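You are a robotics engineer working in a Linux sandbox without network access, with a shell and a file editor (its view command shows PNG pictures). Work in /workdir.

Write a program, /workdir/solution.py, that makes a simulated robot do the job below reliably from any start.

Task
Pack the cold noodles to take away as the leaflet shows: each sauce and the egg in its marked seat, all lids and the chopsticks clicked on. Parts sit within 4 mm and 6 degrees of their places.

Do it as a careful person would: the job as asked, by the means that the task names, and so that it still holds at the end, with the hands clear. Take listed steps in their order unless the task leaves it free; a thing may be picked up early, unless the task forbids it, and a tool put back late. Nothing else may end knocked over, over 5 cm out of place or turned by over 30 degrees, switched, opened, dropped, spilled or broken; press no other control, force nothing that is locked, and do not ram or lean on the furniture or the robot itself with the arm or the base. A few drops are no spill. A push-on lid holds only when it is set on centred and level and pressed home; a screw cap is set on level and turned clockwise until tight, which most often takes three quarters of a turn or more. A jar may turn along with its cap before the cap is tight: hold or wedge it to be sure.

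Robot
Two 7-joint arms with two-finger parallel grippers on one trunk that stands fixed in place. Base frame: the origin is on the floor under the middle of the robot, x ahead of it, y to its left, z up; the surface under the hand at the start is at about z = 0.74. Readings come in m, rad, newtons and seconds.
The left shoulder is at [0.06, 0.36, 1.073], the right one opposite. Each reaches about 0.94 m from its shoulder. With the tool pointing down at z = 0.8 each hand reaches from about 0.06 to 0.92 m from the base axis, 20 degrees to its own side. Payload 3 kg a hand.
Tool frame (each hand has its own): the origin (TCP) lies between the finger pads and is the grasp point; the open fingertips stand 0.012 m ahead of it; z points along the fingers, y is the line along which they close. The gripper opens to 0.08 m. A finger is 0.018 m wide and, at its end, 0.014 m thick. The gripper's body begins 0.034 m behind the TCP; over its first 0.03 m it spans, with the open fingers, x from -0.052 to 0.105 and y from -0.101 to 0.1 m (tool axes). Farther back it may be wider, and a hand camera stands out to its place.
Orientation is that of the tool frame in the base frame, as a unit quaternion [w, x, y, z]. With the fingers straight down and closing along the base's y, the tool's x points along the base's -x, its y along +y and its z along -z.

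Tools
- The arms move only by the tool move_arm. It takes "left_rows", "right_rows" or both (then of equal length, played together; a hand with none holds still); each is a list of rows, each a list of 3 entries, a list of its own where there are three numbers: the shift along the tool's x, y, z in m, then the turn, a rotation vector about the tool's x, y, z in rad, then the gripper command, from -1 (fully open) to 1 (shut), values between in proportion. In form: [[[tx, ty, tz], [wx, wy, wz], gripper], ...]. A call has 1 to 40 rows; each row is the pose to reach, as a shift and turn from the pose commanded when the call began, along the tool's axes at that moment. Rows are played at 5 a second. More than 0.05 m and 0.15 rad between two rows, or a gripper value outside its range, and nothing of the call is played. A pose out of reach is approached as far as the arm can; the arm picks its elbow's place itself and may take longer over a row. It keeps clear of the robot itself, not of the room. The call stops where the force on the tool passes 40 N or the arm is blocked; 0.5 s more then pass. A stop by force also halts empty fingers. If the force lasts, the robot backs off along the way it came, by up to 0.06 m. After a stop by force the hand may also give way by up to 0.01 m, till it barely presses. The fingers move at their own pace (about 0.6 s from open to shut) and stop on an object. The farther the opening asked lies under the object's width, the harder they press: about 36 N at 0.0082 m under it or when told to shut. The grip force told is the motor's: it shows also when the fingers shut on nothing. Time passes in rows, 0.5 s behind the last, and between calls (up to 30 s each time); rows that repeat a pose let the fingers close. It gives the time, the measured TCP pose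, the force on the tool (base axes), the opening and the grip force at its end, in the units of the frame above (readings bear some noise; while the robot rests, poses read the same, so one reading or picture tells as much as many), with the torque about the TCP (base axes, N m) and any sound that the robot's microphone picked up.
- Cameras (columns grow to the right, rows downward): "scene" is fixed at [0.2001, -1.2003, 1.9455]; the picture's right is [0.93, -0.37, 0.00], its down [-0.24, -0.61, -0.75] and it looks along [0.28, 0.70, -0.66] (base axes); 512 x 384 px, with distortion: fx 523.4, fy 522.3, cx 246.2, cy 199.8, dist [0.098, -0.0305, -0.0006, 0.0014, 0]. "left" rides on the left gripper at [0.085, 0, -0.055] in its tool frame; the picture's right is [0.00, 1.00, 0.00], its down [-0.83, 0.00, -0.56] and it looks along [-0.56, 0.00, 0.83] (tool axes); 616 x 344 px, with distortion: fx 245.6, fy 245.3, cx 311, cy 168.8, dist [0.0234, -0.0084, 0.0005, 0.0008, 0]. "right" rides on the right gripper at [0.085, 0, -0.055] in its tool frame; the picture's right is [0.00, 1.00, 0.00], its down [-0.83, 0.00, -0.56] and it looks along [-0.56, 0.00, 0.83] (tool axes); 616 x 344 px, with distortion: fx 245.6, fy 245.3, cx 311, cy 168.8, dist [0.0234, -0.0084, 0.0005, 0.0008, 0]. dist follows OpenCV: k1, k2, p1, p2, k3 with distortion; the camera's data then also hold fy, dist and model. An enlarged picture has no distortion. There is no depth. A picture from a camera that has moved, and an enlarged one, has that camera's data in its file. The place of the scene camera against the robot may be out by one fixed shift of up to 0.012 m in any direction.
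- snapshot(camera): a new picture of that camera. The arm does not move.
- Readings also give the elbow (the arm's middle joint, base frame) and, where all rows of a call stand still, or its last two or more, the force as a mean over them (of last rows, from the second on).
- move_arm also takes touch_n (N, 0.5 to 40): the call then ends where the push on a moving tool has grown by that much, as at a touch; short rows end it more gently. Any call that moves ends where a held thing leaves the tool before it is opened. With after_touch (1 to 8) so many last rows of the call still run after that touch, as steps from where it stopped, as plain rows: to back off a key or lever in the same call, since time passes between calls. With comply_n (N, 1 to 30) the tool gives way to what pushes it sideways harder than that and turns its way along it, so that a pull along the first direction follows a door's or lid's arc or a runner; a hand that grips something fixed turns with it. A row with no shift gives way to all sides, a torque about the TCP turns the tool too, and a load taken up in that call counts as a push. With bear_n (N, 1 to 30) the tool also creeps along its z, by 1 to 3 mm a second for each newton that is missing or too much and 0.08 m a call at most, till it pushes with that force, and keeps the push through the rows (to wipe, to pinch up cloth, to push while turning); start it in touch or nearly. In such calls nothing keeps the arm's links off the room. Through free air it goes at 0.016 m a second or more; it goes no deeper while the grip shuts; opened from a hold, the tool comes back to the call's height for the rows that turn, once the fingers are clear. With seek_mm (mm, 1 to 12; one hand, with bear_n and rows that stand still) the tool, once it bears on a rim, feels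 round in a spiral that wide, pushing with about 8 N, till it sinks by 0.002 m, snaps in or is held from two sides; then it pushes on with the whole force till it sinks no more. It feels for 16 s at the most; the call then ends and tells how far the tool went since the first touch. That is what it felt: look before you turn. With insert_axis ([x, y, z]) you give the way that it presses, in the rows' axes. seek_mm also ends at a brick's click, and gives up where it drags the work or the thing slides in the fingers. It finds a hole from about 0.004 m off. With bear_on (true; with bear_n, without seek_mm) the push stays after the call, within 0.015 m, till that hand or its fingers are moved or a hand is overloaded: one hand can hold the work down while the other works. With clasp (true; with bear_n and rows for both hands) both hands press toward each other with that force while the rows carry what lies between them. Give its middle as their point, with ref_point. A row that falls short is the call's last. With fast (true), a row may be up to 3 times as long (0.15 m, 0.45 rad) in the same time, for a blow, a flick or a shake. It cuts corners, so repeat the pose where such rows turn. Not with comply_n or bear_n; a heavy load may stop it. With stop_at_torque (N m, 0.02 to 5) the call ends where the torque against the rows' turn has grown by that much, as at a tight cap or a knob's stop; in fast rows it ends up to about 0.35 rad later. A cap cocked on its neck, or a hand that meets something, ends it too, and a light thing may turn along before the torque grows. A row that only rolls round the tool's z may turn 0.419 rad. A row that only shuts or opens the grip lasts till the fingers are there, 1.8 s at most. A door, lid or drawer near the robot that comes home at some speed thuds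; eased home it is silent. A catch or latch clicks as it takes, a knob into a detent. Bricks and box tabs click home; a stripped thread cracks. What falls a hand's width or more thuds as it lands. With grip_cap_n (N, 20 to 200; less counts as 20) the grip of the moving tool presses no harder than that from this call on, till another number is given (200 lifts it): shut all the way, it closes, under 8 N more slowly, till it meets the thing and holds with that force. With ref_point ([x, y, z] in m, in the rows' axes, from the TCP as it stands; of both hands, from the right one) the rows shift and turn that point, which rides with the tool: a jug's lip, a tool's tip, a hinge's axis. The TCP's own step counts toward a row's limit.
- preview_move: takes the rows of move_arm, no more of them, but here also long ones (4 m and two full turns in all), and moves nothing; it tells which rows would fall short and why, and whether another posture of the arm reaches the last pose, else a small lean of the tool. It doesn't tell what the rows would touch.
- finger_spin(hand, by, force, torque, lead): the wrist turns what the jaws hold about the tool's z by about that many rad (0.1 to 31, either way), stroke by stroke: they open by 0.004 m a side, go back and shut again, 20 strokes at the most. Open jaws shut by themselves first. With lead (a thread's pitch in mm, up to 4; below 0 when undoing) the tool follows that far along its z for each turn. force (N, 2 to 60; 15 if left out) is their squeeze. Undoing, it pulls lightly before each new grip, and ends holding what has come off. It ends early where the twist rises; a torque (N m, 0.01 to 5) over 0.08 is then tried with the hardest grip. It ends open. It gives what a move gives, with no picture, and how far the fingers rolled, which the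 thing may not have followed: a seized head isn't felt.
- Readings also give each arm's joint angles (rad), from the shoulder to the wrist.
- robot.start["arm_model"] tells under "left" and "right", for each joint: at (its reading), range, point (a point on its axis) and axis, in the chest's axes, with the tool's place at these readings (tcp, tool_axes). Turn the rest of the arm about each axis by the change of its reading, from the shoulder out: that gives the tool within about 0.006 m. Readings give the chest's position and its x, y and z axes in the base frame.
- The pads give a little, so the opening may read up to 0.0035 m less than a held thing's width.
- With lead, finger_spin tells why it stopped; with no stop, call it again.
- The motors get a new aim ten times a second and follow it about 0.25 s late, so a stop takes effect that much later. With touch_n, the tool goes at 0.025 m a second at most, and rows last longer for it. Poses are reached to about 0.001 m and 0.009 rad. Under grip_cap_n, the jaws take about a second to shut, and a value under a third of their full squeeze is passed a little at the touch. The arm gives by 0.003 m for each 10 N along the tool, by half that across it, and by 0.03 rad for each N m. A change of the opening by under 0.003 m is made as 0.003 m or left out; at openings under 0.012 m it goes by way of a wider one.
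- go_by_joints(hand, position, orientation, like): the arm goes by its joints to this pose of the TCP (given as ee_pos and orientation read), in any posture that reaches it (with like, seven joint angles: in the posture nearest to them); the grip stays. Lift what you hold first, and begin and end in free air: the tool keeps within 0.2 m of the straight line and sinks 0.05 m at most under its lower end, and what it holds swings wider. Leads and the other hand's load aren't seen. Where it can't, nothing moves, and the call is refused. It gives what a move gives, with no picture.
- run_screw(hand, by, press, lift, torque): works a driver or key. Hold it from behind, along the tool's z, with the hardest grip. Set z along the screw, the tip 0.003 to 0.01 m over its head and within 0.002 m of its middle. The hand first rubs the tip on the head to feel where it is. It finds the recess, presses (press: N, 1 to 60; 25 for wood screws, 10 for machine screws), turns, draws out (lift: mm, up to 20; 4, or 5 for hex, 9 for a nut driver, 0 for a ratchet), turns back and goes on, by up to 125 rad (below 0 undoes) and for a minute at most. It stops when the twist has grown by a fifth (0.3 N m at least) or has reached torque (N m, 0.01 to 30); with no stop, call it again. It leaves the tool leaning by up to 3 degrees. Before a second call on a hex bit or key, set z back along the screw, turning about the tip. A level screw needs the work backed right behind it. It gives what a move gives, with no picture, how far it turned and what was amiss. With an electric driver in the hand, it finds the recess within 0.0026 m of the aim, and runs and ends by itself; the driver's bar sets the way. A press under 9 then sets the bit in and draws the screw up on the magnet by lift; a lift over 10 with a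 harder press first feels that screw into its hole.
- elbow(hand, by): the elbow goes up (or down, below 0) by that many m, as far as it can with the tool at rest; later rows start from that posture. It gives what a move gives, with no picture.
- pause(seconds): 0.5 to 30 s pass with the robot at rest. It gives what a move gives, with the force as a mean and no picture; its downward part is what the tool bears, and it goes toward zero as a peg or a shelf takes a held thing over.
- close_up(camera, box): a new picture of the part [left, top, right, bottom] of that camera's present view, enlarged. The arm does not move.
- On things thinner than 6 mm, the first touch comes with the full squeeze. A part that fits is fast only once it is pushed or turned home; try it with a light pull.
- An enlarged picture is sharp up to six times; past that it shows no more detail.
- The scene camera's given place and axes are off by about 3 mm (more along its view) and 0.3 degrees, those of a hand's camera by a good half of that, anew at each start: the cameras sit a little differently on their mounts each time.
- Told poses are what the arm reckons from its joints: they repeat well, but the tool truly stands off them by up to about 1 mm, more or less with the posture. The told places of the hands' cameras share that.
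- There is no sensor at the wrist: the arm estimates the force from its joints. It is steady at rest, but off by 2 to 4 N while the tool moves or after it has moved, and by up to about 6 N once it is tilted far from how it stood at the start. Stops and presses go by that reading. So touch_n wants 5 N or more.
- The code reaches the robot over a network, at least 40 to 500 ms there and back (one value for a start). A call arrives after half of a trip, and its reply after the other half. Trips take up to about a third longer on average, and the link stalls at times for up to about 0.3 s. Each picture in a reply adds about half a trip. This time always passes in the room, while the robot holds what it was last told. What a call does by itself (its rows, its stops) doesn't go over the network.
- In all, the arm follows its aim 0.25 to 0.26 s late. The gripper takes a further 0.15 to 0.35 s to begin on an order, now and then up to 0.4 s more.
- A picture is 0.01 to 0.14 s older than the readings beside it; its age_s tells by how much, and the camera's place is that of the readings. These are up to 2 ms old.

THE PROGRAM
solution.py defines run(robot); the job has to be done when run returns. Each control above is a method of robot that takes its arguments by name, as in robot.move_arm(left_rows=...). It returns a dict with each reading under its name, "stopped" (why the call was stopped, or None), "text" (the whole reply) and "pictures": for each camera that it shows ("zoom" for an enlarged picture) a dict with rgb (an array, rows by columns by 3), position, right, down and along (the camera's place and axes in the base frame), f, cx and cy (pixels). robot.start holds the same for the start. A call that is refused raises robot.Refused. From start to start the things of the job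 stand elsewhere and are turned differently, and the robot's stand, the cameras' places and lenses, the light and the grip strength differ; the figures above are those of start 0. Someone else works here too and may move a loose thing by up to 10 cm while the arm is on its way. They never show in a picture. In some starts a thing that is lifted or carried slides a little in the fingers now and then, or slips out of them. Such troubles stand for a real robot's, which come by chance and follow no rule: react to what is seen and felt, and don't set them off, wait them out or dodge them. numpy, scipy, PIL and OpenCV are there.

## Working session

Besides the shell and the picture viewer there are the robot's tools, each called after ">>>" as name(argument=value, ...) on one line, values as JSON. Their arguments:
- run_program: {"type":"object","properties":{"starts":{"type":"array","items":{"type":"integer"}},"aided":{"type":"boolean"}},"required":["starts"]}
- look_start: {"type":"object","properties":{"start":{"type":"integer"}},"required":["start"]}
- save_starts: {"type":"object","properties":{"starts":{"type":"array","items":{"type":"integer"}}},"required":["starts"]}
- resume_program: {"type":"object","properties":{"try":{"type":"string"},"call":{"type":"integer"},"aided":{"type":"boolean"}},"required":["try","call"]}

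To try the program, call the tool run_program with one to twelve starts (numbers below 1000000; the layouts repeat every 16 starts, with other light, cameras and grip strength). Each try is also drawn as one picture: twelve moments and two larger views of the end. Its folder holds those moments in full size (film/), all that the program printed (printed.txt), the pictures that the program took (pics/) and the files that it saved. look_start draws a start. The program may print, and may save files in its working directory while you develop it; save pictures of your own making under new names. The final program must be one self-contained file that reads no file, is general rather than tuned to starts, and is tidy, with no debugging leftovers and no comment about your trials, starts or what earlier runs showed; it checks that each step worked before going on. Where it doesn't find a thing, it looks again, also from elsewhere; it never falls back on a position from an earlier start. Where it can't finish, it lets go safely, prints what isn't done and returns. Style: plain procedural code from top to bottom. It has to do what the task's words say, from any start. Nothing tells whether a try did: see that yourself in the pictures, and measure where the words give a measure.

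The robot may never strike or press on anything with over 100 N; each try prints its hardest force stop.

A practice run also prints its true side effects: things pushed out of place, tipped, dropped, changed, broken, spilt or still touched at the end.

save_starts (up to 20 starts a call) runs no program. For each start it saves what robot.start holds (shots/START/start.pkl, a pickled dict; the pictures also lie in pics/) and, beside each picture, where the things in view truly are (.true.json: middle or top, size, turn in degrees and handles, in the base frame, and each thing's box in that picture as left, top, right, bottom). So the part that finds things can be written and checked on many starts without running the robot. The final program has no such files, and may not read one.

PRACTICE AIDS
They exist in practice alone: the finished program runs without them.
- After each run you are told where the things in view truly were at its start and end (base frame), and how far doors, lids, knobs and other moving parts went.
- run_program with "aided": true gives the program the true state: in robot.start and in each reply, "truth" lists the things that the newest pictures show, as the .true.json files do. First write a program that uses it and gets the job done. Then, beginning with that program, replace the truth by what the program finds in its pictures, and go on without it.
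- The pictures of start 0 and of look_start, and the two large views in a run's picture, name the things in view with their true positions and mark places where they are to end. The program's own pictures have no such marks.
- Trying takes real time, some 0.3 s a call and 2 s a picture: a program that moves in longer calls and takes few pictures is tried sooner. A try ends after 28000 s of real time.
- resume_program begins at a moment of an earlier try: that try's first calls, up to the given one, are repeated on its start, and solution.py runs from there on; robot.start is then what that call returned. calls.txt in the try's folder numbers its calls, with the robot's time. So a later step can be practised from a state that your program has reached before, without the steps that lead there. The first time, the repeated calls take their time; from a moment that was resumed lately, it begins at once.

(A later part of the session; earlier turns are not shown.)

>>> run_program(starts=[1,2,4,5,8,12], aided=true)

```text
start 1: the program ran to its end; ended at 366 s after 232 calls; force stops 0; side effects: none; picture: runs/015_start1/film.png
truly, at the start (base frame, m): takeaway bowl middle [0.76, 0.061, 0.771], turned -107.0 degrees; sauce insert middle [0.643, 0.253, 0.748], turned -93.0 degrees; chilli oil cup middle [0.774, -0.184, 0.755], turned -73.0 degrees; vinegar cup middle [0.769, -0.27, 0.755], turned -105.0 degrees; sesame paste cup middle [0.727, -0.083, 0.755], turned -84.0 degrees; tea egg middle [0.813, -0.099, 0.771], turned -75.0 degrees; cup lid middle [0.58, -0.092, 0.744], turned -100.0 degrees; cup lid middle [0.604, -0.172, 0.744], turned -88.0 degrees; cup lid middle [0.688, -0.263, 0.744], turned -66.0 degrees; dome lid middle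 [0.835, 0.276, 0.775], turned -79.0 degrees; chopstick pack middle [0.585, 0.065, 0.757], turned -81.0 degrees; chopstick rest middle [0.585, 0.06, 0.746], turned -81.0 degrees
truly, at the end (base frame, m): takeaway bowl middle [0.762, 0.061, 0.771], turned -107.0 degrees; sauce insert middle [0.762, 0.061, 0.8], turned -107.0 degrees; chilli oil cup middle [0.799, 0.079, 0.811], turned 39.0 degrees; vinegar cup middle [0.78, 0.023, 0.811], turned -33.0 degrees; sesame paste cup middle [0.741, 0.097, 0.811], turned -104.0 degrees; tea egg middle [0.726, 0.041, 0.823], turned -22.0 degrees; cup lid middle [0.799, 0.079, 0.826], turned -139.0 degrees; cup lid middle [0.78, 0.023, 0.826], turned -76.0 degrees; cup lid middle [0.741, 0.097, 0.826], turned -34.0 degrees; dome lid middle [0.762, 0.061, 0.832], turned -107.0 degrees; chopstick pack middle [0.762, 0.061, 0.86], turned -107.0 degrees
n': 15.0, 'take_yaw': -169.0, 'put_yaw': -197.0, 'wide': 0.05}
down 277.9 left [0.8205, 0.2727, 0.8134] F [2.4, 1.7, -0.9] w 0.0518 0.1 aim [0.8201 0.2731 0.8134] q6,7 [0.672, -2.393] 0.085 59 []
  grip 0.0312 23.1
  slip [ 0.6  1.1 -0.9] tilt 0 w 0.0312 22.9
set 289.0 left [0.7469, 0.0659, 0.8707] F [0.9, 0.9, 4.5] w 0.0312 23.5 aim [0.7466 0.0661 0.8684] q6,7 [0.709, -2.58] 0.110 43 []
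   >> move_arm 290.6 heard: snap
  put [ 0.  1. -0.] (-107.0, 0) -107.0
press -197.0 0 298.8 left [0.7678, 0.0597, 0.867] F [-3.7, 1.3, 9.9] w 0.0452 0.4 aim [0.7677 0.06   0.861 ] q6,7 [1.162, -2.782] 0.039 40 []
press -197.0 0 300.0 left [0.768, 0.0596, 0.8669] F [-6.4, 2.5, 16.3] w 0.0452 0.4 aim [0.7677 0.06   0.857 ] q6,7 [1.161, -2.782] 0.038 40 []
press -197.0 0 301.2 left [0.7681, 0.0596, 0.8668] F [-6.7, 1.7, 22.4] w 0.0452 0.3 aim [0.7677 0.06   0.853 ] q6,7 [1.155, -2.782] 0.038 40 []
press -197.0 0 302.4 left [0.7682, 0.0595, 0.8668] F [-9.6, 3.1, 28.8] w 0.0452 0.1 aim [0.7677 0.06   0.849 ] q6,7 [1.155, -2.782] 0.038 40 []
press -197.0 0 303.6 left [0.7685, 0.0594, 0.8669] F [-11.7, 4.1, 33.9] w 0.0452 0.7 aim [0.7677 0.06   0.846 ] q6,7 [1.155, -2.782] 0.038 40 []
  clicked 0
PLAN pack {'cost': 0.26, 'hand': 'left', 'lean': 25.0, 'take_yaw': 99.0, 'put_yaw': 73.0, 'wide': 0.04}
down 323.1 left [0.5726, 0.1441, 0.7668] F [2.3, 2.2, -0.8] w 0.0382 0.1 aim [0.5725 0.144  0.7668] q6,7 [0.26, 1.185] 0.250 67 []
  grip 0.019 18.5
   >> move_arm 326.3 stopped in row 4 (left hand): the held thing left the tool; the commanded pose is now the measured one
LOST pack (array([0.584, 0.067, 0.752]), -80.0, 0)
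lost 329.2 left [0.7841, 0.1382, 0.897] F [0.1, 0.2, 0.5] w 0.0148 0.2 aim [0.7844 0.1385 0.8968] q6,7 [1.148, 1.309] 0.043 49 []
(array([0.584, 0.067, 0.752]), -80.0, 0)
PLAN pack {'cost': 0.27, 'hand': 'left', 'lean': 25.0, 'take_yaw': 100.0, 'put_yaw': 73.0, 'wide': 0.04}
down 336.2 left [0.5702, 0.1461, 0.7673] F [2.0, -0.8, 0.3] w 0.0378 0.2 aim [0.5701 0.1458 0.7668] q6,7 [0.278, 1.147] 0.254 67 []
  grip 0.019 19.2
  slip [ 0.2 -0.8  0.4] tilt 0 w 0.019 18.9
set 346.5 left [0.7851, 0.1378, 0.8707] F [1.1, -0.5, 1.2] w 0.019 19.3 aim [0.7849 0.1381 0.8698] q6,7 [1.117, 1.286] 0.042 50 []
  put [-1. -1.  9.] (-107.0, 7) -107.0
   >> move_arm 359.6 heard: snap
press -17.0 0 359.6 left [0.7551, 0.062, 0.8771] F [-2.1, 0.7, 8.3] w 0.04 0.1 aim [0.7553 0.063  0.873 ] q6,7 [1.033, 0.173] 0.051 116 ['heard: snap']
  clicked 1
(array([0.762, 0.061, 0.855]), -107.0, 0)

start 2: the program ran to its end; ended at 435 s after 227 calls; force stops 0; side effects: none; picture: runs/015_start2/film.png
truly, at the start (base frame, m): takeaway bowl middle [0.789, 0.053, 0.771], turned -101.0 degrees; sauce insert middle [0.636, 0.282, 0.748], turned -100.0 degrees; chilli oil cup middle [0.691, -0.18, 0.755], turned -66.0 degrees; vinegar cup middle [0.714, -0.281, 0.755], turned -103.0 degrees; sesame paste cup middle [0.745, -0.089, 0.755], turned -82.0 degrees; tea egg middle [0.813, -0.168, 0.771], turned -75.0 degrees; cup lid middle [0.63, -0.098, 0.744], turned -83.0 degrees; cup lid middle [0.577, -0.174, 0.744], turned -80.0 degrees; cup lid middle [0.633, -0.307, 0.744], turned -129.0 degrees; dome lid middle [0.834, 0.289, 0.775], turned -97.0 degrees; chopstick pack middle [0.571, 0.063, 0.757], turned -92.0 degrees; chopstick rest middle [0.571, 0.058, 0.746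], turned -92.0 degrees
truly, at the end (base frame, m): takeaway bowl middle [0.791, 0.054, 0.771], turned -101.0 degrees; sauce insert middle [0.791, 0.053, 0.8], turned -101.0 degrees; chilli oil cup middle [0.826, 0.076, 0.811], turned -14.0 degrees; vinegar cup middle [0.813, 0.019, 0.811], turned -20.0 degrees; sesame paste cup middle [0.767, 0.088, 0.811], turned -1.0 degrees; tea egg middle [0.756, 0.029, 0.823], turned 0.0 degrees; cup lid middle [0.826, 0.076, 0.824], turned -104.0 degrees; cup lid middle [0.814, 0.019, 0.826], turned 159.0 degrees; cup lid middle [0.767, 0.088, 0.824], turned -81.0 degrees; dome lid middle [0.791, 0.054, 0.832], turned -101.0 degrees; chopstick pack middle [0.791, 0.053, 0.86], turned -101.0 degrees
 25.6 aim [0.7685 0.088  0.8262] q6,7 [0.867, -2.201] 0.020 78 ['heard: snap']
  clicked 1
PLAN egg {'cost': 1.67, 'hand': 'right', 'lean': 5.0, 'take_yaw': 138.0, 'put_yaw': 214.0, 'wide': 0.06}
down 306.1 right [0.8121, -0.1666, 0.7746] F [0.7, -0.6, -0.6] w 0.0578 0.0 aim [ 0.8126 -0.1676  0.7745] q6,7 [0.967, -1.894] 0.034 94 []
  grip 0.0405 3.0
  slip [ 0.2 -1.   0.1] tilt 0 w 0.0405 3.1
set 319.4 right [0.754, 0.0284, 0.8265] F [-1.2, -1.2, 0.6] w 0.0405 2.9 aim [0.7542 0.0281 0.8258] q6,7 [1.056, -2.957] 0.028 29 []
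  put [-0.2 -0.5 -0. ] (0.0, 0) 0
PLAN dome {'cost': 0.53, 'hand': 'left', 'lean': 15.0, 'take_yaw': -187.0, 'put_yaw': -191.0, 'wide': 0.05}
down 347.4 left [0.8189, 0.291, 0.8136] F [2.0, -0.6, 3.1] w 0.0522 0.1 aim [0.8189 0.2909 0.8134] q6,7 [0.632, -2.789] 0.091 31 []
  grip 0.0312 22.2
  slip [-0.5 -0.3 -0.2] tilt 0 w 0.0312 22.4
set 360.9 left [0.7756, 0.057, 0.8706] F [3.0, 0.4, 4.0] w 0.0312 22.4 aim [0.7755 0.0569 0.8694] q6,7 [0.766, -2.536] 0.079 50 []
   >> move_arm 363.0 heard: snap
  put [ 0.  0. -0.] (-101.0, 0) -101.0
press -191.0 5 373.1 left [0.7961, 0.0527, 0.868] F [-1.2, 3.3, 11.7] w 0.0452 0.1 aim [0.7958 0.0529 0.8616] q6,7 [1.098, -2.698] 0.027 46 []
press -191.0 5 374.5 left [0.7962, 0.0527, 0.8679] F [-3.7, 4.4, 18.0] w 0.0452 0.1 aim [0.7958 0.0529 0.8576] q6,7 [1.098, -2.7] 0.027 46 []
press -191.0 5 375.9 left [0.7963, 0.0526, 0.8678] F [-5.3, 5.2, 23.4] w 0.0452 0.0 aim [0.7958 0.0529 0.8536] q6,7 [1.098, -2.7] 0.027 46 []
press -191.0 5 377.3 left [0.7966, 0.0524, 0.8677] F [-8.4, 6.4, 30.3] w 0.0452 0.0 aim [0.7958 0.0529 0.8496] q6,7 [1.1, -2.702] 0.026 46 []
press -191.0 5 378.7 left [0.7967, 0.0524, 0.8677] F [-6.9, 5.9, 34.5] w 0.0452 0.1 aim [0.7958 0.0529 0.8466] q6,7 [1.094, -2.7] 0.026 46 []
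  clicked 0
PLAN pack {'cost': 0.23, 'hand': 'left', 'lean': 20.0, 'take_yaw': 88.0, 'put_yaw': 79.0, 'wide': 0.04}
down 399.7 left [0.5743, 0.1434, 0.7667] F [2.7, -0.2, 2.3] w 0.0382 0.0 aim [0.5738 0.143  0.7667] q6,7 [0.354, 1.26] 0.241 59 []
  grip 0.019 18.1
  slip [-0.6 -0.4  0.7] tilt 0 w 0.019 17.9
set 411.9 left [0.8065, 0.1325, 0.8698] F [2.2, -0.2, 2.1] w 0.019 18.5 aim [0.8063 0.1328 0.8695] q6,7 [1.096, 1.449] 0.030 40 []
  put [ 0. -1.  9.] (-101.0, 7) -101.0
   >> move_arm 427.2 heard: snap
press -11.0 0 427.2 left [0.7848, 0.0552, 0.877] F [-1.9, 0.1, 7.5] w 0.04 0.1 aim [0.7841 0.0553 0.873 ] q6,7 [1.162, 0.251] 0.021 110 ['heard: snap']
  clicked 1
(array([0.791, 0.053, 0.855]), -101.0, 0)

start 4: the program ran to its end; ended at 400 s after 235 calls; force stops 0; side effects: none; picture: runs/015_start4/film.png
truly, at the start (base frame, m): takeaway bowl middle [0.79, 0.034, 0.771], turned -87.0 degrees; sauce insert middle [0.64, 0.261, 0.748], turned -97.0 degrees; chilli oil cup middle [0.686, -0.165, 0.755], turned -103.0 degrees; vinegar cup middle [0.789, -0.262, 0.755], turned -68.0 degrees; sesame paste cup middle [0.731, -0.092, 0.755], turned -81.0 degrees; tea egg middle [0.806, -0.167, 0.771], turned -93.0 degrees; cup lid middle [0.597, -0.082, 0.744], turned -89.0 degrees; cup lid middle [0.606, -0.185, 0.744], turned -86.0 degrees; cup lid middle [0.689, -0.292, 0.744], turned -109.0 degrees; dome lid middle [0.831, 0.317, 0.775], turned -95.0 degrees; chopstick pack middle [0.607, 0.056, 0.757], turned -86.0 degrees; chopstick rest middle [0.608, 0.051, 0.746], turned -86.0 degrees; egg stand middle [0.806, -0.167, 0.747], turned -93.0 degrees
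truly, at the end (base frame, m): takeaway bowl middle [0.791, 0.034, 0.771], turned -87.0 degrees; sauce insert middle [0.791, 0.033, 0.8], turned -87.0 degrees; chilli oil cup middle [0.819, 0.064, 0.811], turned -74.0 degrees; vinegar cup middle [0.821, 0.004, 0.811], turned 75.0 degrees; sesame paste cup middle [0.759, 0.062, 0.811], turned -24.0 degrees; tea egg middle [0.763, 0.002, 0.823], turned -92.0 degrees; cup lid middle [0.819, 0.064, 0.824], turned -97.0 degrees; cup lid middle [0.822, 0.004, 0.826], turned 41.0 degrees; cup lid middle [0.759, 0.062, 0.824], turned -58.0 degrees; dome lid middle [0.791, 0.034, 0.831], turned -86.0 degrees; chopstick pack middle [0.791, 0.034, 0.859], turned -88.0 degrees
p
press 180 15 289.8 right [0.7616, 0.0635, 0.8422] F [-4.0, -1.9, 19.8] w 0.0 28.0 aim [0.7617 0.062  0.8299] q6,7 [0.923, -2.258] 0.029 73 ['heard: snap']
  clicked 1
PLAN egg {'cost': 1.4, 'hand': 'right', 'lean': 5.0, 'take_yaw': 138.0, 'put_yaw': 138.0, 'wide': 0.06}
down 299.1 right [0.8044, -0.1666, 0.7728] F [0.2, 0.4, -1.0] w 0.058 0.0 aim [ 0.8056 -0.1666  0.7745] q6,7 [0.942, -1.89] 0.041 95 []
  grip 0.0403 0.8
  regrip 0.0394 0.0398 2.5
   >> move_arm 306.6 stopped in row 4 (right hand): the held thing left the tool; the commanded pose is now the measured one
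  regrip 0.038804761904761904 0.0384 35.6
  slip [0.3 0.8 0.5] tilt 0 w 0.0384 35.0
set 315.7 right [0.7616, 0.0029, 0.8252] F [0.7, 0.5, -0.2] w 0.0384 34.6 aim [0.7616 0.003  0.8245] q6,7 [1.103, -1.717] 0.022 107 []
  put [ 0.1  0.2 -0. ] (-92.0, 0) 0
PLAN dome {'cost': 0.52, 'hand': 'left', 'lean': 15.0, 'take_yaw': -185.0, 'put_yaw': -177.0, 'wide': 0.05}
down 329.4 left [0.817, 0.3192, 0.8154] F [1.2, -3.4, 1.0] w 0.0518 0.2 aim [0.8159 0.3183 0.8134] q6,7 [0.77, -2.635] 0.095 31 []
  grip 0.0311 38.2
  slip [ 0.3  0.5 -0.8] tilt 0 w 0.0311 38.1
set 341.3 left [0.778, 0.0367, 0.8752] F [0.1, 1.3, 8.9] w 0.0311 37.2 aim [0.7757 0.0347 0.8705] q6,7 [0.981, -2.166] 0.064 69 []
  put [ 0.  0. -0.] (-86.0, 0) -87.0
press -176.0 10 351.8 left [0.7966, 0.0352, 0.8686] F [-1.3, 0.0, 9.6] w 0.0451 0.0 aim [0.7948 0.0343 0.862 ] q6,7 [1.108, -2.286] 0.033 66 []
press -176.0 10 353.0 left [0.7967, 0.0353, 0.8684] F [-1.8, -0.4, 15.6] w 0.0451 0.0 aim [0.7948 0.0343 0.858 ] q6,7 [1.103, -2.286] 0.033 66 []
   >> move_arm 354.1 heard: snap
press -176.0 10 354.1 left [0.7967, 0.0355, 0.8671] F [-6.1, 2.0, 20.5] w 0.0451 0.1 aim [0.7948 0.0343 0.854 ] q6,7 [1.103, -2.288] 0.033 66 ['heard: snap']
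  clicked 1
PLAN pack {'cost': 0.24, 'hand': 'left', 'lean': 20.0, 'take_yaw': 94.0, 'put_yaw': 94.0, 'wide': 0.04}
down 371.6 left [0.6027, 0.1363, 0.7661] F [2.1, 0.5, 1.3] w 0.0381 0.1 aim [0.6014 0.1358 0.7667] q6,7 [0.272, 1.714] 0.220 52 []
  grip 0.0188 23.5
  slip [-0.1 -1.2  0.3] tilt 0 w 0.0188 23.3
set 381.5 left [0.786, 0.1159, 0.8691] F [-0.5, -0.6, 2.7] w 0.0188 23.7 aim [0.7852 0.1151 0.8674] q6,7 [0.833, 1.834] 0.063 28 []
  put [1. 0. 9.] (-87.0, 7) -86.0
   >> move_arm 394.2 heard: snap
press 4.0 0 394.2 left [0.7845, 0.034, 0.876] F [-1.6, -1.9, 7.8] w 0.0398 0.1 aim [0.783  0.0335 0.872 ] q6,7 [1.227, 0.644] 0.013 94 ['heard: snap']
  clicked 1
(array([0.791, 0.034, 0.854]), -88.0, 0)

start 5: the program ran to its end; ended at 306 s after 181 calls; force stops 0; side effects: togo egg is still touched; picture: runs/015_start5/film.png
truly, at the start (base frame, m): takeaway bowl middle [0.742, 0.063, 0.771], turned -112.0 degrees; sauce insert middle [0.644, 0.274, 0.748], turned -93.0 degrees; chilli oil cup middle [0.69, -0.185, 0.755], turned -88.0 degrees; vinegar cup middle [0.738, -0.295, 0.755], turned -102.0 degrees; sesame paste cup middle [0.712, -0.099, 0.755], turned -94.0 degrees; tea egg middle [0.794, -0.091, 0.771], turned -74.0 degrees; cup lid middle [0.575, -0.09, 0.744], turned -94.0 degrees; cup lid middle [0.598, -0.183, 0.744], turned -97.0 degrees; cup lid middle [0.611, -0.272, 0.744], turned -58.0 degrees; dome lid middle [0.831, 0.269, 0.775], turned -91.0 degrees; chopstick pack middle [0.601, 0.055, 0.757], turned -90.0 degrees; chopstick rest middle [0.601, 0.05, 0.746], turned -90.0 degrees
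truly, at the end (base frame, m): takeaway bowl middle [0.742, 0.063, 0.771], turned -112.0 degrees; sauce insert middle [0.744, 0.063, 0.8], turned -112.0 degrees; chilli oil cup middle [0.782, 0.08, 0.811], turned -28.0 degrees; vinegar cup middle [0.76, 0.026, 0.811], turned -27.0 degrees; sesame paste cup middle [0.727, 0.102, 0.811], turned -115.0 degrees; tea egg middle [0.501, -0.47, 1.016], turned 6.0 degrees; cup lid middle [0.783, 0.08, 0.826], turned -130.0 degrees; cup lid middle [0.76, 0.026, 0.826], turned -78.0 degrees; cup lid middle [0.727, 0.102, 0.824], turned -22.0 degrees; dome lid middle [0.831, 0.269, 0.775], turned -91.0 degrees; chopstick pack middle [0.601, 0.055, 0.757], turned -90.0 degrees
3.3] w 0.0 30.9 aim [0.7634 0.0326 0.8285] q6,7 [1.108, -1.286] 0.030 129 []
press -110 0 196.5 left [0.7654, 0.0319, 0.8423] F [-3.6, 3.4, 29.8] w 0.0 31.1 aim [0.7634 0.0326 0.8245] q6,7 [1.108, -1.286] 0.029 129 []
press -110 0 197.7 left [0.7658, 0.0314, 0.8425] F [-5.1, 2.9, 34.5] w 0.0 31.5 aim [0.7634 0.0326 0.8215] q6,7 [1.105, -1.288] 0.028 129 []
  clicked 0
PLAN lid 3 {'cost': 0.07, 'hand': 'right', 'lean': 20.0, 'take_yaw': 118.0, 'put_yaw': 154.0, 'wide': 0.07}
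down 213.4 right [0.6113, -0.2714, 0.7546] F [1.0, -0.1, 1.1] w 0.0675 0.0 aim [ 0.611  -0.272   0.7547] q6,7 [0.281, -1.878] 0.236 154 []
  grip 0.0513 15.8
  slip [-1.  -0.2 -0.5] tilt 0 w 0.0513 15.3
set 225.3 right [0.7282, 0.1016, 0.8356] F [-1.1, -0.2, 0.1] w 0.0513 16.1 aim [0.7278 0.1013 0.8357] q6,7 [0.929, -2.1] 0.023 110 []
  put [0. 0. 0.] (-22.0, 0) 0
press 160 15 236.1 right [0.7313, 0.1012, 0.8436] F [-1.8, -1.7, 7.6] w 0.0 30.9 aim [0.7304 0.1007 0.8379] q6,7 [0.981, -2.279] 0.020 99 []
press 160 15 237.3 right [0.7317, 0.1014, 0.8433] F [-2.4, -2.9, 13.1] w 0.0 31.6 aim [0.7304 0.1007 0.8339] q6,7 [0.979, -2.279] 0.020 99 []
   >> move_arm 238.5 heard: snap
press 160 15 238.5 right [0.732, 0.1015, 0.8423] F [-4.5, -4.5, 17.8] w 0.0 30.2 aim [0.7304 0.1007 0.8299] q6,7 [0.979, -2.279] 0.020 99 ['heard: snap']
  clicked 1
PLAN egg {'cost': 1.35, 'hand': 'right', 'lean': 5.0, 'take_yaw': 138.0, 'put_yaw': 202.0, 'wide': 0.06}
down 247.6 right [0.7937, -0.0912, 0.7739] F [-0.6, 0.8, 0.4] w 0.0581 0.0 aim [ 0.7936 -0.0906  0.7745] q6,7 [1.045, -2.29] 0.027 100 []
  grip 0.0405 2.2
  regrip 0.03953333333333333 0.0405 3.1
   >> move_arm 254.3 stopped in row 6 (right hand): the held thing left the tool; the commanded pose is now the measured one
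LOST egg (array([ 0.797, -0.045,  0.732]), 47.0, 102)
lost 257.5 right [0.6533, 0.0244, 0.8756] F [-1.4, -0.3, -0.9] w 0.0394 0.0 aim [0.6538 0.0248 0.876 ] q6,7 [0.85, -3.286] 0.118 46 []
(array([ 0.797, -0.045,  0.732]), 47.0, 102)
PLAN egg {'cost': 1.64, 'hand': 'right', 'lean': 20.0, 'take_yaw': -102.0, 'put_yaw': 202.0, 'wide': 0.06}
down 276.3 right [0.7963, -0.0475, 0.7622] F [-1.7, 1.0, -0.1] w 0.0575 0.2 aim [ 0.7965 -0.0472  0.7621] q6,7 [1.114, 1.611] 0.031 16 []
  grip 0.0513 39.9
  slip [-0.2  0.1 -0.4] tilt 102 w 0.0505 39.7
set 297.6 right [0.7022, 0.0462, 0.8253] F [-1.8, -0.8, 0.5] w 0.0505 39.9 aim [0.7031 0.046  0.825 ] q6,7 [0.475, -3.328] 0.106 52 []
  put [-1.3 -0.6 45. ] (-10.0, 102) 0
PLAN dome None
TROUBLE dome

start 8: the program ran to its end; ended at 379 s after 223 calls; force stops 0; side effects: none; picture: runs/015_start8/film.png
truly, at the start (base frame, m): takeaway bowl middle [0.761, 0.045, 0.771], turned -101.0 degrees; sauce insert middle [0.659, 0.268, 0.748], turned -67.0 degrees; chilli oil cup middle [0.726, -0.16, 0.755], turned -98.0 degrees; vinegar cup middle [0.782, -0.236, 0.755], turned -61.0 degrees; sesame paste cup middle [0.739, -0.091, 0.755], turned -89.0 degrees; tea egg middle [0.815, -0.126, 0.771], turned -88.0 degrees; cup lid middle [0.588, -0.089, 0.744], turned -95.0 degrees; cup lid middle [0.642, -0.18, 0.744], turned -73.0 degrees; cup lid middle [0.633, -0.279, 0.744], turned -86.0 degrees; dome lid middle [0.864, 0.294, 0.775], turned -77.0 degrees; chopstick pack middle [0.594, 0.059, 0.757], turned -99.0 degrees; chopstick rest middle [0.593, 0.055, 0.746], turned -99.0 degrees
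truly, at the end (base frame, m): takeaway bowl middle [0.762, 0.045, 0.771], turned -101.0 degrees; sauce insert middle [0.762, 0.045, 0.8], turned -101.0 degrees; chilli oil cup middle [0.797, 0.067, 0.811], turned -31.0 degrees; vinegar cup middle [0.785, 0.009, 0.811], turned 100.0 degrees; sesame paste cup middle [0.738, 0.079, 0.811], turned 135.0 degrees; tea egg middle [0.727, 0.022, 0.823], turned -117.0 degrees; cup lid middle [0.797, 0.067, 0.826], turned -131.0 degrees; cup lid middle [0.785, 0.009, 0.826], turned -48.0 degrees; cup lid middle [0.738, 0.079, 0.826], turned -42.0 degrees; dome lid middle [0.763, 0.045, 0.832], turned -102.0 degrees; chopstick pack middle [0.763, 0.045, 0.86], turned -103.0 degrees
N egg {'cost': 1.89, 'hand': 'right', 'lean': 5.0, 'take_yaw': 150.0, 'put_yaw': 122.0, 'wide': 0.06}
down 268.9 right [0.8138, -0.1253, 0.7742] F [1.4, 0.2, 0.9] w 0.058 0.1 aim [ 0.8145 -0.1257  0.7745] q6,7 [1.091, -2.002] 0.023 85 []
  grip 0.0405 2.4
  regrip 0.03958095238095238 0.0403 2.7
  regrip 0.03903333333333334 0.0401 4.9
  slip [ 0.6  0.1 -0.1] tilt 0 w 0.0401 4.8
set 287.6 right [0.7251, 0.0229, 0.8261] F [-0.2, 0.6, 1.6] w 0.0403 4.7 aim [0.7252 0.0231 0.8251] q6,7 [1.155, -1.262] 0.039 126 []
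  put [-0.2  0.5 -0. ] (-117.0, 0) 0
PLAN dome {'cost': 0.52, 'hand': 'left', 'lean': 20.0, 'take_yaw': -167.0, 'put_yaw': -191.0, 'wide': 0.05}
down 302.6 left [0.8497, 0.291, 0.8141] F [1.2, -1.3, -0.4] w 0.0524 0.1 aim [0.8492 0.2906 0.8137] q6,7 [0.686, -2.292] 0.070 63 []
  grip 0.0314 22.5
  slip [-0.1 -0.2 -0.6] tilt 0 w 0.0314 22.8
set 314.4 left [0.7476, 0.0481, 0.8712] F [1.5, -1.3, 1.8] w 0.0314 22.7 aim [0.747  0.0478 0.8696] q6,7 [0.693, -2.311] 0.114 56 []
   >> move_arm 316.1 heard: snap
  put [ 1.  0. -0.] (-102.0, 0) -101.0
press -192.0 0 325.1 left [0.769, 0.0437, 0.8678] F [-1.6, 0.3, 8.0] w 0.0452 0.0 aim [0.7688 0.0435 0.861 ] q6,7 [1.223, -2.655] 0.031 46 []
press -192.0 0 326.4 left [0.7691, 0.0437, 0.8677] F [-4.6, 1.8, 15.0] w 0.0452 0.0 aim [0.7688 0.0435 0.857 ] q6,7 [1.222, -2.655] 0.031 46 []
press -192.0 0 327.6 left [0.7695, 0.0435, 0.8676] F [-7.0, 2.8, 21.6] w 0.0452 0.1 aim [0.7688 0.0435 0.853 ] q6,7 [1.222, -2.655] 0.031 46 []
press -192.0 0 328.9 left [0.7696, 0.0432, 0.8675] F [-5.7, 2.8, 27.2] w 0.0452 0.2 aim [0.7688 0.0435 0.849 ] q6,7 [1.216, -2.655] 0.030 46 []
press -192.0 0 330.1 left [0.7697, 0.0431, 0.8675] F [-8.7, 4.3, 32.7] w 0.0452 0.0 aim [0.7688 0.0435 0.846 ] q6,7 [1.216, -2.655] 0.030 46 []
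  clicked 0
PLAN pack {'cost': 0.34, 'hand': 'left', 'lean': 25.0, 'take_yaw': 81.0, 'put_yaw': 78.0, 'wide': 0.04}
down 348.8 left [0.6068, 0.1378, 0.7672] F [1.3, -1.0, -0.4] w 0.0384 0.0 aim [0.6065 0.138  0.7668] q6,7 [0.449, 1.232] 0.204 66 []
  grip 0.019 18.5
  slip [-0.4  0.2  0.4] tilt 0 w 0.019 18.3
set 359.4 left [0.7801, 0.1232, 0.8707] F [0.2, -0.9, 1.7] w 0.019 18.9 aim [0.7802 0.123  0.8693] q6,7 [1.005, 1.419] 0.051 46 []
  put [0. 0. 9.] (-103.0, 7) -102.0
   >> move_arm 372.8 heard: snap
press -12.0 0 372.8 left [0.7563, 0.0463, 0.8773] F [-2.1, -0.6, 7.0] w 0.0401 0.2 aim [0.7562 0.0465 0.873 ] q6,7 [1.075, 0.339] 0.044 110 ['heard: snap']
  clicked 1
(array([0.763, 0.045, 0.855]), -103.0, 0)

start 12: the program ran to its end; ended at 502 s after 236 calls; force stops 0; side effects: none; picture: runs/015_start12/film.png
truly, at the start (base frame, m): takeaway bowl middle [0.778, 0.085, 0.771], turned -91.0 degrees; sauce insert middle [0.661, 0.269, 0.748], turned -79.0 degrees; chilli oil cup middle [0.792, -0.055, 0.755], turned -61.0 degrees; vinegar cup middle [0.689, -0.222, 0.755], turned -72.0 degrees; sesame paste cup middle [0.713, -0.122, 0.755], turned -91.0 degrees; tea egg middle [0.804, -0.168, 0.771], turned -57.0 degrees; cup lid middle [0.644, -0.09, 0.744], turned -82.0 degrees; cup lid middle [0.597, -0.168, 0.744], turned -83.0 degrees; cup lid middle [0.674, -0.316, 0.744], turned -61.0 degrees; dome lid middle [0.847, 0.282, 0.775], turned -93.0 degrees; chopstick pack middle [0.65, 0.052, 0.757], turned -90.0 degrees; chopstick rest middle [0.65, 0.047, 0.746], turned -90.0 degrees; egg stand middle [0.804, -0.168, 0.747], turned -57.0 degrees
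truly, at the end (base frame, m): takeaway bowl middle [0.779, 0.085, 0.771], turned -91.0 degrees; sauce insert middle [0.781, 0.084, 0.8], turned -91.0 degrees; chilli oil cup middle [0.81, 0.115, 0.811], turned -93.0 degrees; vinegar cup middle [0.809, 0.055, 0.811], turned 20.0 degrees; sesame paste cup middle [0.75, 0.114, 0.811], turned -43.0 degrees; tea egg middle [0.75, 0.056, 0.823], turned 27.0 degrees; cup lid middle [0.81, 0.115, 0.824], turned -103.0 degrees; cup lid middle [0.809, 0.055, 0.826], turned 152.0 degrees; cup lid middle [0.75, 0.114, 0.826], turned -13.0 degrees; dome lid middle [0.779, 0.085, 0.832], turned -91.0 degrees; chopstick pack middle [0.779, 0.084, 0.86], turned -92.0 degrees
6}
down 347.8 right [0.8029, -0.1678, 0.7742] F [0.9, -1.9, 0.6] w 0.0577 0.1 aim [ 0.8036 -0.1676  0.7745] q6,7 [1.098, -1.738] 0.043 95 []
  grip 0.0406 0.0
  regrip 0.0394 0.0397 0.2
   >> move_arm 361.6 stopped in row 4 (right hand): the held thing left the tool; the commanded pose is now the measured one
  regrip 0.038599999999999995 0.0381 29.7
  slip [-0.5  1.   0.4] tilt 0 w 0.0381 29.9
set 374.0 right [0.748, 0.0558, 0.8263] F [0.4, 0.0, 2.2] w 0.0381 30.4 aim [0.7483 0.0559 0.8256] q6,7 [1.211, -3.032] 0.019 22 []
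  put [ 0.2  0.2 -0. ] (27.0, 0) 0
PLAN dome {'cost': 0.52, 'hand': 'left', 'lean': 15.0, 'take_yaw': -183.0, 'put_yaw': -181.0, 'wide': 0.05}
down 400.2 left [0.8317, 0.2831, 0.8133] F [0.2, 0.7, -0.1] w 0.0518 0.0 aim [0.8318 0.2828 0.8134] q6,7 [0.578, -2.878] 0.077 38 []
  grip 0.031 32.2
  slip [-0.4 -0.1 -0.6] tilt 0 w 0.031 32.0
set 413.6 left [0.7629, 0.0861, 0.8705] F [0.9, 1.0, 4.1] w 0.031 32.6 aim [0.7631 0.0855 0.8691] q6,7 [0.642, -2.498] 0.100 62 []
   >> move_arm 415.8 heard: snap
  put [ 0.  0. -0.] (-91.0, 0) -91.0
press -181.0 0 426.8 left [0.7844, 0.0849, 0.8672] F [-4.4, 2.5, 11.0] w 0.045 0.0 aim [0.785  0.0849 0.861 ] q6,7 [1.105, -2.665] 0.033 54 []
press -181.0 0 428.3 left [0.7847, 0.0847, 0.8672] F [-6.5, 3.6, 17.0] w 0.045 0.0 aim [0.785  0.0849 0.857 ] q6,7 [1.103, -2.665] 0.032 54 []
press -181.0 0 429.8 left [0.785, 0.0848, 0.8672] F [-6.6, 3.5, 22.5] w 0.045 0.0 aim [0.785  0.0849 0.853 ] q6,7 [1.1, -2.663] 0.032 54 []
press -181.0 0 431.3 left [0.7852, 0.0847, 0.8671] F [-9.7, 4.8, 29.1] w 0.045 0.1 aim [0.785  0.0849 0.849 ] q6,7 [1.1, -2.663] 0.032 54 []
press -181.0 0 432.8 left [0.7855, 0.0846, 0.8671] F [-11.9, 5.5, 33.8] w 0.045 0.3 aim [0.785  0.0849 0.846 ] q6,7 [1.1, -2.663] 0.031 54 []
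  clicked 0
PLAN pack {'cost': 0.28, 'hand': 'right', 'lean': 25.0, 'take_yaw': -90.0, 'put_yaw': -91.0, 'wide': 0.04}
down 460.0 right [0.6494, -0.0284, 0.7664] F [1.0, 0.5, 0.5] w 0.0381 0.1 aim [ 0.65   -0.028   0.7668] q6,7 [0.386, 1.749] 0.143 46 []
  grip 0.0189 20.3
  slip [0.5 0.1 0.5] tilt 0 w 0.0189 20.2
set 472.4 right [0.7772, 0.0039, 0.8698] F [3.6, -0.4, 2.0] w 0.0189 20.8 aim [0.7769 0.0039 0.8689] q6,7 [0.85, 1.873] 0.036 25 []
  put [0. 0. 9.] (-91.0, 7) -91.0
   >> move_arm 493.9 heard: snap
press -181.0 0 493.9 left [0.786, 0.0847, 0.877] F [-3.7, 2.3, 8.2] w 0.0403 0.2 aim [0.786  0.0849 0.873 ] q6,7 [1.131, -2.669] 0.031 54 ['heard: snap']
  clicked 1
(array([0.779, 0.084, 0.855]), -92.0, 0)
```

```bash
cd /workdir; for s in 1 2 4 5 8 12; do echo "=== $s"; grep -v '^down\|^PLAN\|WORLD' runs/015_start$s/printed.txt | sed 's/aim \[.*//; s/ q6.*//' | awk '/^press/{last=$0; next} /clicked/{print "   ", substr(last,1,90), $0; next} {print}' | grep -v '^  grip' | cut -c1-150 | sed -n '1,200p' | grep -n 'snap\|clicked\|MOVED\|LOST\|left the\|slip \[.*[2-9]\.\|tilt [2-9]' ; done
```

```text
=== 1
1:  slip [ 1.   0.8 -0.2] tilt 0 w 0.0442 15.2
4:  slip [ 0.9 -0.8  0.6] tilt 0 w 0.0452 8.4
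7:  slip [-0.3 -0.5  0.2] tilt 0 w 0.0454 8.4
10:  slip [-1.1 -1.   0.2] tilt 0 w 0.0454 8.2
13:  slip [ 0.6 -0.5 -1.2] tilt 0 w 0.0508 12.3
15:   >> move_arm 145.8 heard: snap
17:    press -150 5 159.5 left [0.8042, 0.0826, 0.8421] F [-4.4, 4.7, 31.6] w 0.0 30.1    clicked 0
20:   >> move_arm 181.6 heard: snap
22:    press -140 10 195.2 left [0.7852, 0.0258, 0.8425] F [-4.6, 4.8, 30.1] w 0.0 30.0    clicked 0
25:   >> move_arm 223.7 heard: snap
27:    press 180 15 237.7 right [0.747, 0.0986, 0.8432] F [-1.8, -4.0, 31.7] w 0.0 30.0    clicked 0
30:  slip [-0.4  0.1 -0.3] tilt 0 w 0.0396 3.6
33:  slip [ 0.6  1.1 -0.9] tilt 0 w 0.0312 22.9
35:   >> move_arm 290.6 heard: snap
37:    press -197.0 0 303.6 left [0.7685, 0.0594, 0.8669] F [-11.7, 4.1, 33.9] w 0.0452 0.7    clicked 0
38:   >> move_arm 326.3 stopped in row 4 (left hand): the held thing left the tool; the commanded pose is now the measured one
39:LOST pack (array([0.584, 0.067, 0.752]), -80.0, 0)
42:  slip [ 0.2 -0.8  0.4] tilt 0 w 0.019 18.9
45:   >> move_arm 359.6 heard: snap
46:    press -17.0 0 359.6 left [0.7551, 0.062, 0.8771] F [-2.1, 0.7, 8.3] w 0.04 0.1    clicked 1
=== 2
1:MOVED insert 0.04830113870293328 (array([0.658, 0.239, 0.74 ]), -101.0, 0)
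2:MOVED insert 0.029529646120466803 (array([0.672, 0.213, 0.74 ]), -101.0, 0)
3:  slip [ 1.8 -0.7  0.7] tilt 0 w 0.0445 18.5
6:  slip [-0.2 -0.7  0.2] tilt 0 w 0.045 5.6
9:  slip [-0.4 -0.3 -0.7] tilt 0 w 0.0455 9.6
15:  slip [ 0.5 -0.6 -0.2] tilt 1 w 0.0515 14.7
18:   >> move_arm 193.4 heard: snap
19:    press -160 15 193.4 left [0.8286, 0.0766, 0.8422] F [1.1, 0.7, 19.0] w 0.0 25.7    clicked 1
22:   >> move_arm 226.3 heard: snap
24:    press 190 20 251.9 right [0.8174, 0.0199, 0.8433] F [-6.0, -3.5, 24.8] w 0.0 28.5    clicked 0
25:  slip [ 0.5 -0.2 -0.8] tilt 0 w 0.0515 14.8
28:   >> move_arm 294.8 heard: snap
29:    press 180 20 294.8 right [0.7692, 0.0895, 0.8421] F [-2.8, -1.9, 21.9] w 0.0 25.6    clicked 1
30:  slip [ 0.2 -1.   0.1] tilt 0 w 0.0405 3.1
33:  slip [-0.5 -0.3 -0.2] tilt 0 w 0.0312 22.4
35:   >> move_arm 363.0 heard: snap
37:    press -191.0 5 378.7 left [0.7967, 0.0524, 0.8677] F [-6.9, 5.9, 34.5] w 0.0452 0.1    clicked 0
38:  slip [-0.6 -0.4  0.7] tilt 0 w 0.019 17.9
41:   >> move_arm 427.2 heard: snap
42:    press -11.0 0 427.2 left [0.7848, 0.0552, 0.877] F [-1.9, 0.1, 7.5] w 0.04 0.1    clicked 1
=== 4
1:  slip [-0.4  0.7 -0.1] tilt 0 w 0.0442 22.3
4:  slip [0.1 0.2 0.5] tilt 0 w 0.0448 6.9
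7:  slip [ 0.5 -0.5  0.3] tilt 0 w 0.0454 14.2
10:   >> move_arm 118.3 stopped in row 6 (left hand): the held thing left the tool; the commanded pose is now the measured one
11:LOST sesame (array([ 0.749, -0.14 ,  0.74 ]), -84.0, 0)
14:  slip [-0.3  0.6  0.1] tilt 0 w 0.0454 14.0
17:  slip [ 1.  -0.1 -0.3] tilt 1 w 0.051 15.6
20:   >> move_arm 191.0 heard: snap
21:    press -180 10 191.0 left [0.8247, 0.0646, 0.8416] F [-0.4, -0.6, 23.4] w 0.0 27.4    clicked 1
22:  slip [ 0.9  1.5 -0.6] tilt 1 w 0.0507 16.1
24:   >> move_arm 223.8 heard: snap
26:    press -180 20 244.7 left [0.826, 0.0044, 0.8438] F [-3.6, 0.2, 28.0] w 0.0 27.5    clicked 0
27:  slip [ 0.3  0.3 -1.2] tilt 0 w 0.0507 15.6
30:   >> move_arm 289.8 heard: snap
31:    press 180 15 289.8 right [0.7616, 0.0635, 0.8422] F [-4.0, -1.9, 19.8] w 0.0 28.0    clicked 1
33:   >> move_arm 306.6 stopped in row 4 (right hand): the held thing left the tool; the commanded pose is now the measured one
35:  slip [0.3 0.8 0.5] tilt 0 w 0.0384 35.0
38:  slip [ 0.3  0.5 -0.8] tilt 0 w 0.0311 38.1
41:   >> move_arm 354.1 heard: snap
42:    press -176.0 10 354.1 left [0.7967, 0.0355, 0.8671] F [-6.1, 2.0, 20.5] w 0.0451 0.1    clicked 1
43:  slip [-0.1 -1.2  0.3] tilt 0 w 0.0188 23.3
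46:   >> move_arm 394.2 heard: snap
47:    press 4.0 0 394.2 left [0.7845, 0.034, 0.876] F [-1.6, -1.9, 7.8] w 0.0398 0.1    clicked 1
=== 5
1:  slip [ 1.6 -1.1  1. ] tilt 0 w 0.0446 15.8
4:  slip [ 0.8 -1.1  0.6] tilt 0 w 0.0456 8.6
7:  slip [-0.3 -0.7  0.5] tilt 0 w 0.0456 7.7
10:  slip [ 0.2 -0.5 -0.2] tilt 0 w 0.0456 9.1
13:  slip [-0.5 -0.6 -0.9] tilt 0 w 0.0513 16.0
15:   >> move_arm 147.0 heard: snap
17:    press -160 0 161.5 left [0.7912, 0.0818, 0.8426] F [-3.3, 1.2, 33.3] w 0.0 31.1    clicked 0
18:  slip [-0.8 -0.2 -1.1] tilt 0 w 0.051 12.0
20:   >> move_arm 183.4 heard: snap
22:    press -110 0 197.7 left [0.7658, 0.0314, 0.8425] F [-5.1, 2.9, 34.5] w 0.0 31.5    clicked 0
23:  slip [-1.  -0.2 -0.5] tilt 0 w 0.0513 15.3
26:   >> move_arm 238.5 heard: snap
27:    press 160 15 238.5 right [0.732, 0.1015, 0.8423] F [-4.5, -4.5, 17.8] w 0.0 30.2    clicked 1
29:   >> move_arm 254.3 stopped in row 6 (right hand): the held thing left the tool; the commanded pose is now the measured one
30:LOST egg (array([ 0.797, -0.045,  0.732]), 47.0, 102)
33:  slip [-0.2  0.1 -0.4] tilt 102 w 0.0505 39.7
=== 8
1:  slip [0.5 0.8 0.4] tilt 0 w 0.0445 14.6
4:  slip [-0.2 -0.1 -0.2] tilt 0 w 0.045 7.8
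7:  slip [0.7 0.3 0.2] tilt 0 w 0.0452 7.5
10:  slip [-0.2 -0.8 -0.3] tilt 0 w 0.0458 9.4
15:   >> move_arm 163.7 heard: snap
17:    press -150 5 178.2 left [0.8025, 0.0701, 0.8422] F [-4.4, 1.9, 28.8] w 0.0 29.0    clicked 0
18:  slip [ 0.7 -0.4 -0.7] tilt 0 w 0.0515 14.3
20:   >> move_arm 201.3 heard: snap
22:    press -160 10 216.3 left [0.7904, 0.0105, 0.843] F [-2.7, 1.8, 28.4] w 0.0 29.1    clicked 0
23:  slip [ 0.2  0.4 -0.8] tilt 0 w 0.0515 14.5
25:   >> move_arm 244.9 heard: snap
27:    press 170 10 259.3 right [0.7439, 0.0798, 0.8434] F [-1.8, -2.5, 32.2] w 0.0 26.0    clicked 0
30:  slip [ 0.6  0.1 -0.1] tilt 0 w 0.0401 4.8
33:  slip [-0.1 -0.2 -0.6] tilt 0 w 0.0314 22.8
35:   >> move_arm 316.1 heard: snap
37:    press -192.0 0 330.1 left [0.7697, 0.0431, 0.8675] F [-8.7, 4.3, 32.7] w 0.0452 0.0    clicked 0
38:  slip [-0.4  0.2  0.4] tilt 0 w 0.019 18.3
41:   >> move_arm 372.8 heard: snap
42:    press -12.0 0 372.8 left [0.7563, 0.0463, 0.8773] F [-2.1, -0.6, 7.0] w 0.0401 0.2    clicked 1
=== 12
4:  slip [-1.2  0.2  0. ] tilt 0 w 0.0456 12.1
7:  slip [ 0.2 -0.2 -0.4] tilt 0 w 0.0456 12.6
10:  slip [ 0.1 -0.1  0.1] tilt 0 w 0.045 8.7
13:MOVED lid 1 0.0681835757349232 (array([ 0.576 , -0.085 ,  0.7395]), -83.0, 0)
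14:  slip [-0.3  0.7 -0.2] tilt 0 w 0.0512 13.2
17:   >> move_arm 233.2 heard: snap
18:    press -140 5 233.2 left [0.8152, 0.1191, 0.8409] F [-3.0, 1.4, 21.8] w 0.0 24.7    clicked 1
19:  slip [ 0.  -0.2 -0.6] tilt 0 w 0.0508 14.0
21:   >> move_arm 267.4 heard: snap
23:    press 90 20 284.4 left [0.8113, 0.0524, 0.8437] F [-6.4, 2.0, 28.4] w 0.0 25.4    clicked 0
24:  slip [ 0.2 -0.  -0.8] tilt 0 w 0.0512 16.1
26:   >> move_arm 318.0 heard: snap
28:    press 190 20 335.8 right [0.7544, 0.1157, 0.8433] F [-0.7, -2.1, 28.7] w 0.0 25.3    clicked 0
30:   >> move_arm 361.6 stopped in row 4 (right hand): the held thing left the tool; the commanded pose is now the measured one
32:  slip [-0.5  1.   0.4] tilt 0 w 0.0381 29.9
35:  slip [-0.4 -0.1 -0.6] tilt 0 w 0.031 32.0
37:   >> move_arm 415.8 heard: snap
39:    press -181.0 0 432.8 left [0.7855, 0.0846, 0.8671] F [-11.9, 5.5, 33.8] w 0.045 0.3    clicked 0
43:   >> move_arm 493.9 heard: snap
44:    press -181.0 0 493.9 left [0.786, 0.0847, 0.877] F [-3.7, 2.3, 8.2] w 0.0403 0.2    clicked 1
```

```bash
cd /workdir && grep -n -B6 -A4 'left the' runs/015_start4/calls.txt | cut -c1-250; head -5 runs/015_start4/calls.txt; awk '$0 ~ /^ *1[5-9][0-9]/' runs/015_start4/calls.txt | cut -c1-200 | sed -n 20,40p
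```

```text
1 1.8 s move_arm
2 3.3 s move_arm
3 3.4 s snapshot
4 9.0 s move_arm
5 10.9 s move_arm
169 297.2 s move_arm
170 297.2 s snapshot
171 299.1 s move_arm
172 300.8 s move_arm
173 302.2 s move_arm
174 303.9 s move_arm
175 305.3 s move_arm
176 306.6 s move_arm
177 308.4 s move_arm
178 311.2 s move_arm
179 311.2 s snapshot
180 312.6 s move_arm
181 314.1 s move_arm
182 315.7 s move_arm
183 317.5 s move_arm
184 318.8 s move_arm
185 318.9 s snapshot
186 320.1 s move_arm
187 323.6 s move_arm
188 326.2 s move_arm
189 327.5 s move_arm
```

```bash
cd /workdir && for r in runs/00[5-9]* runs/01[0-3]*; do echo "== $r"; grep -n -B2 -A3 'snap' $r/printed.txt | cut -c1-170 | head -24; done 2>/dev/null | head -120
```

```text
== runs/005_start0
== runs/006_start0
== runs/007_start0
7-small 93.7 right [0.7867, 0.0741, 0.8538] F [0.0, 0.4, 0.0] w 0.0 25.1 aim [0.7866 0.0739 0.8537] q6,7 [0.759, -2.969] 0.022 27 []
8-small 94.7 right [0.7867, 0.0741, 0.8537] F [0.0, 0.4, 0.0] w 0.0 25.4 aim [0.7873 0.0736 0.8537] q6,7 [0.759, -2.969] 0.022 27 []
9:press 96.3 right [0.7875, 0.0743, 0.8449] F [-1.5, -1.0, 3.3] w 0.0 25.4 aim [0.788  0.074  0.8437] q6,7 [0.754, -2.969] 0.021 27 ['heard: snap']
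10-press 97.2 right [0.7875, 0.0744, 0.8448] F [-1.5, -0.9, 4.8] w 0.0 25.5 aim [0.788  0.074  0.8427] q6,7 [0.752, -2.969] 0.021 27 []
11-press 98.2 right [0.7876, 0.0745, 0.8448] F [-1.8, -1.2, 6.3] w 0.0 25.6 aim [0.788  0.074  0.8417] q6,7 [0.752, -2.969] 0.020 27 []
12-press 99.2 right [0.7876, 0.0746, 0.8448] F [-1.6, -0.9, 6.3] w 0.0 25.5 aim [0.788  0.074  0.8407] q6,7 [0.752, -2.969] 0.020 27 []
--
39-set 152.1 left [0.7381, 0.0547, 0.8707] F [-1.4, -2.0, 12.3] w 0.0313 21.5 aim [0.7384 0.0551 0.8634] q6,7 [0.592, -2.653] 0.113 45 []
40-set 153.1 left [0.7383, 0.0546, 0.8706] F [-1.8, -1.4, 14.6] w 0.0313 21.4 aim [0.7384 0.0551 0.8614] q6,7 [0.588, -2.651] 0.112 45 []
41:open 156.5 left [0.7378, 0.0548, 0.8709] F [-0.4, -1.8, 0.3] w 0.0452 0.1 aim [0.7384 0.0551 0.8674] q6,7 [0.592, -2.651] 0.113 45 ['heard: snap']
42-[([0.752, 0.052, 0.832], -103.0, 0)]
43-press 160.9 left [0.7516, 0.052, 0.8692] F [-1.6, -0.3, 0.7] w 0.0452 0.1 aim [0.752  0.052  0.8684] q6,7 [0.63, -2.667] 0.099 44 []
44-press 161.9 left [0.7516, 0.0519, 0.8692] F [-2.0, 0.3, 3.3] w 0.0452 0.1 aim [0.752  0.052  0.8674] q6,7 [0.63, -2.667] 0.099 44 []
== runs/008_start0
== runs/009_start0
== runs/010_start0
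== runs/011_start0
== runs/012_start0
3-above 125.5 right [0.7904, 0.0739, 0.853] F [-1.7, 0.2, -2.3] w 0.0 24.8 aim [0.791  0.074  0.8522] q6,7 [0.764, -2.986] 0.021 27 []
4-press 127.5 right [0.7913, 0.0745, 0.8447] F [-2.6, -0.7, 8.4] w 0.0 25.1 aim [0.791  0.074  0.8367] q6,7 [0.752, -2.988] 0.019 27 []
5:   >> move_arm 128.5 heard: snap
6:up 128.5 right [0.7906, 0.0741, 0.8742] F [-1.3, -0.9, -2.4] w 0.0 25.1 aim [0.791  0.074  0.8742] q6,7 [0.789, -2.988] 0.022 27 ['heard: snap']
7-PULL [([0.595, -0.081, 0.744], -89.0, 0), ([0.791, 0.074, 0.833], -48.0, 0), ([0.611, -0.277, 0.744], -118.0, 0)] [([0.791, 0.074, 0.819], -89.0, 0)]
8-shut 141.5 right [0.7907, 0.074, 0.8648] F [-0.8, -0.7, -2.8] w 0.0 28.1 aim [0.791  0.074  0.8642] q6,7 [0.78, -2.988] 0.022 27 []
9-above 142.5 right [0.791, 0.0741, 0.8526] F [0.8, 0.9, -0.4] w 0.0 28.1 aim [0.791  0.074  0.8522] q6,7 [0.768, -2.988] 0.020 27 []
== runs/013_start0
7-press 173.1 right [0.7916, 0.0746, 0.8444] F [1.3, -0.9, 13.4] w 0.0 27.4 aim [0.791  0.074  0.8342] q6,7 [0.745, -2.979] 0.019 27 []
8-press 174.1 right [0.7924, 0.0749, 0.8443] F [0.4, -1.5, 16.2] w 0.0 27.4 aim [0.791  0.074  0.8322] q6,7 [0.745, -2.981] 0.018 27 []
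9:   >> move_arm 175.2 heard: snap
10:press 175.2 right [0.7918, 0.0749, 0.8432] F [-2.1, -2.1, 18.2] w 0.0 27.6 aim [0.791  0.074  0.8302] q6,7 [0.744, -2.981] 0.018 27 ['heard: snap']
11-press 176.2 right [0.792, 0.0753, 0.8432] F [-3.1, -2.8, 20.9] w 0.0 27.2 aim [0.791  0.074  0.8282] q6,7 [0.745, -2.981] 0.018 27 []
12-press 177.1 right [0.7919, 0.0753, 0.8431] F [-2.4, -1.9, 22.8] w 0.0 27.5 aim [0.791  0.074  0.8262] q6,7 [0.74, -2.979] 0.018 27 []
13-press 178.1 right [0.792, 0.0753, 0.8431] F [-3.5, -2.4, 25.6] w 0.0 27.0 aim [0.791  0.074  0.8242] q6,7 [0.738, -2.979] 0.018 27 []
```

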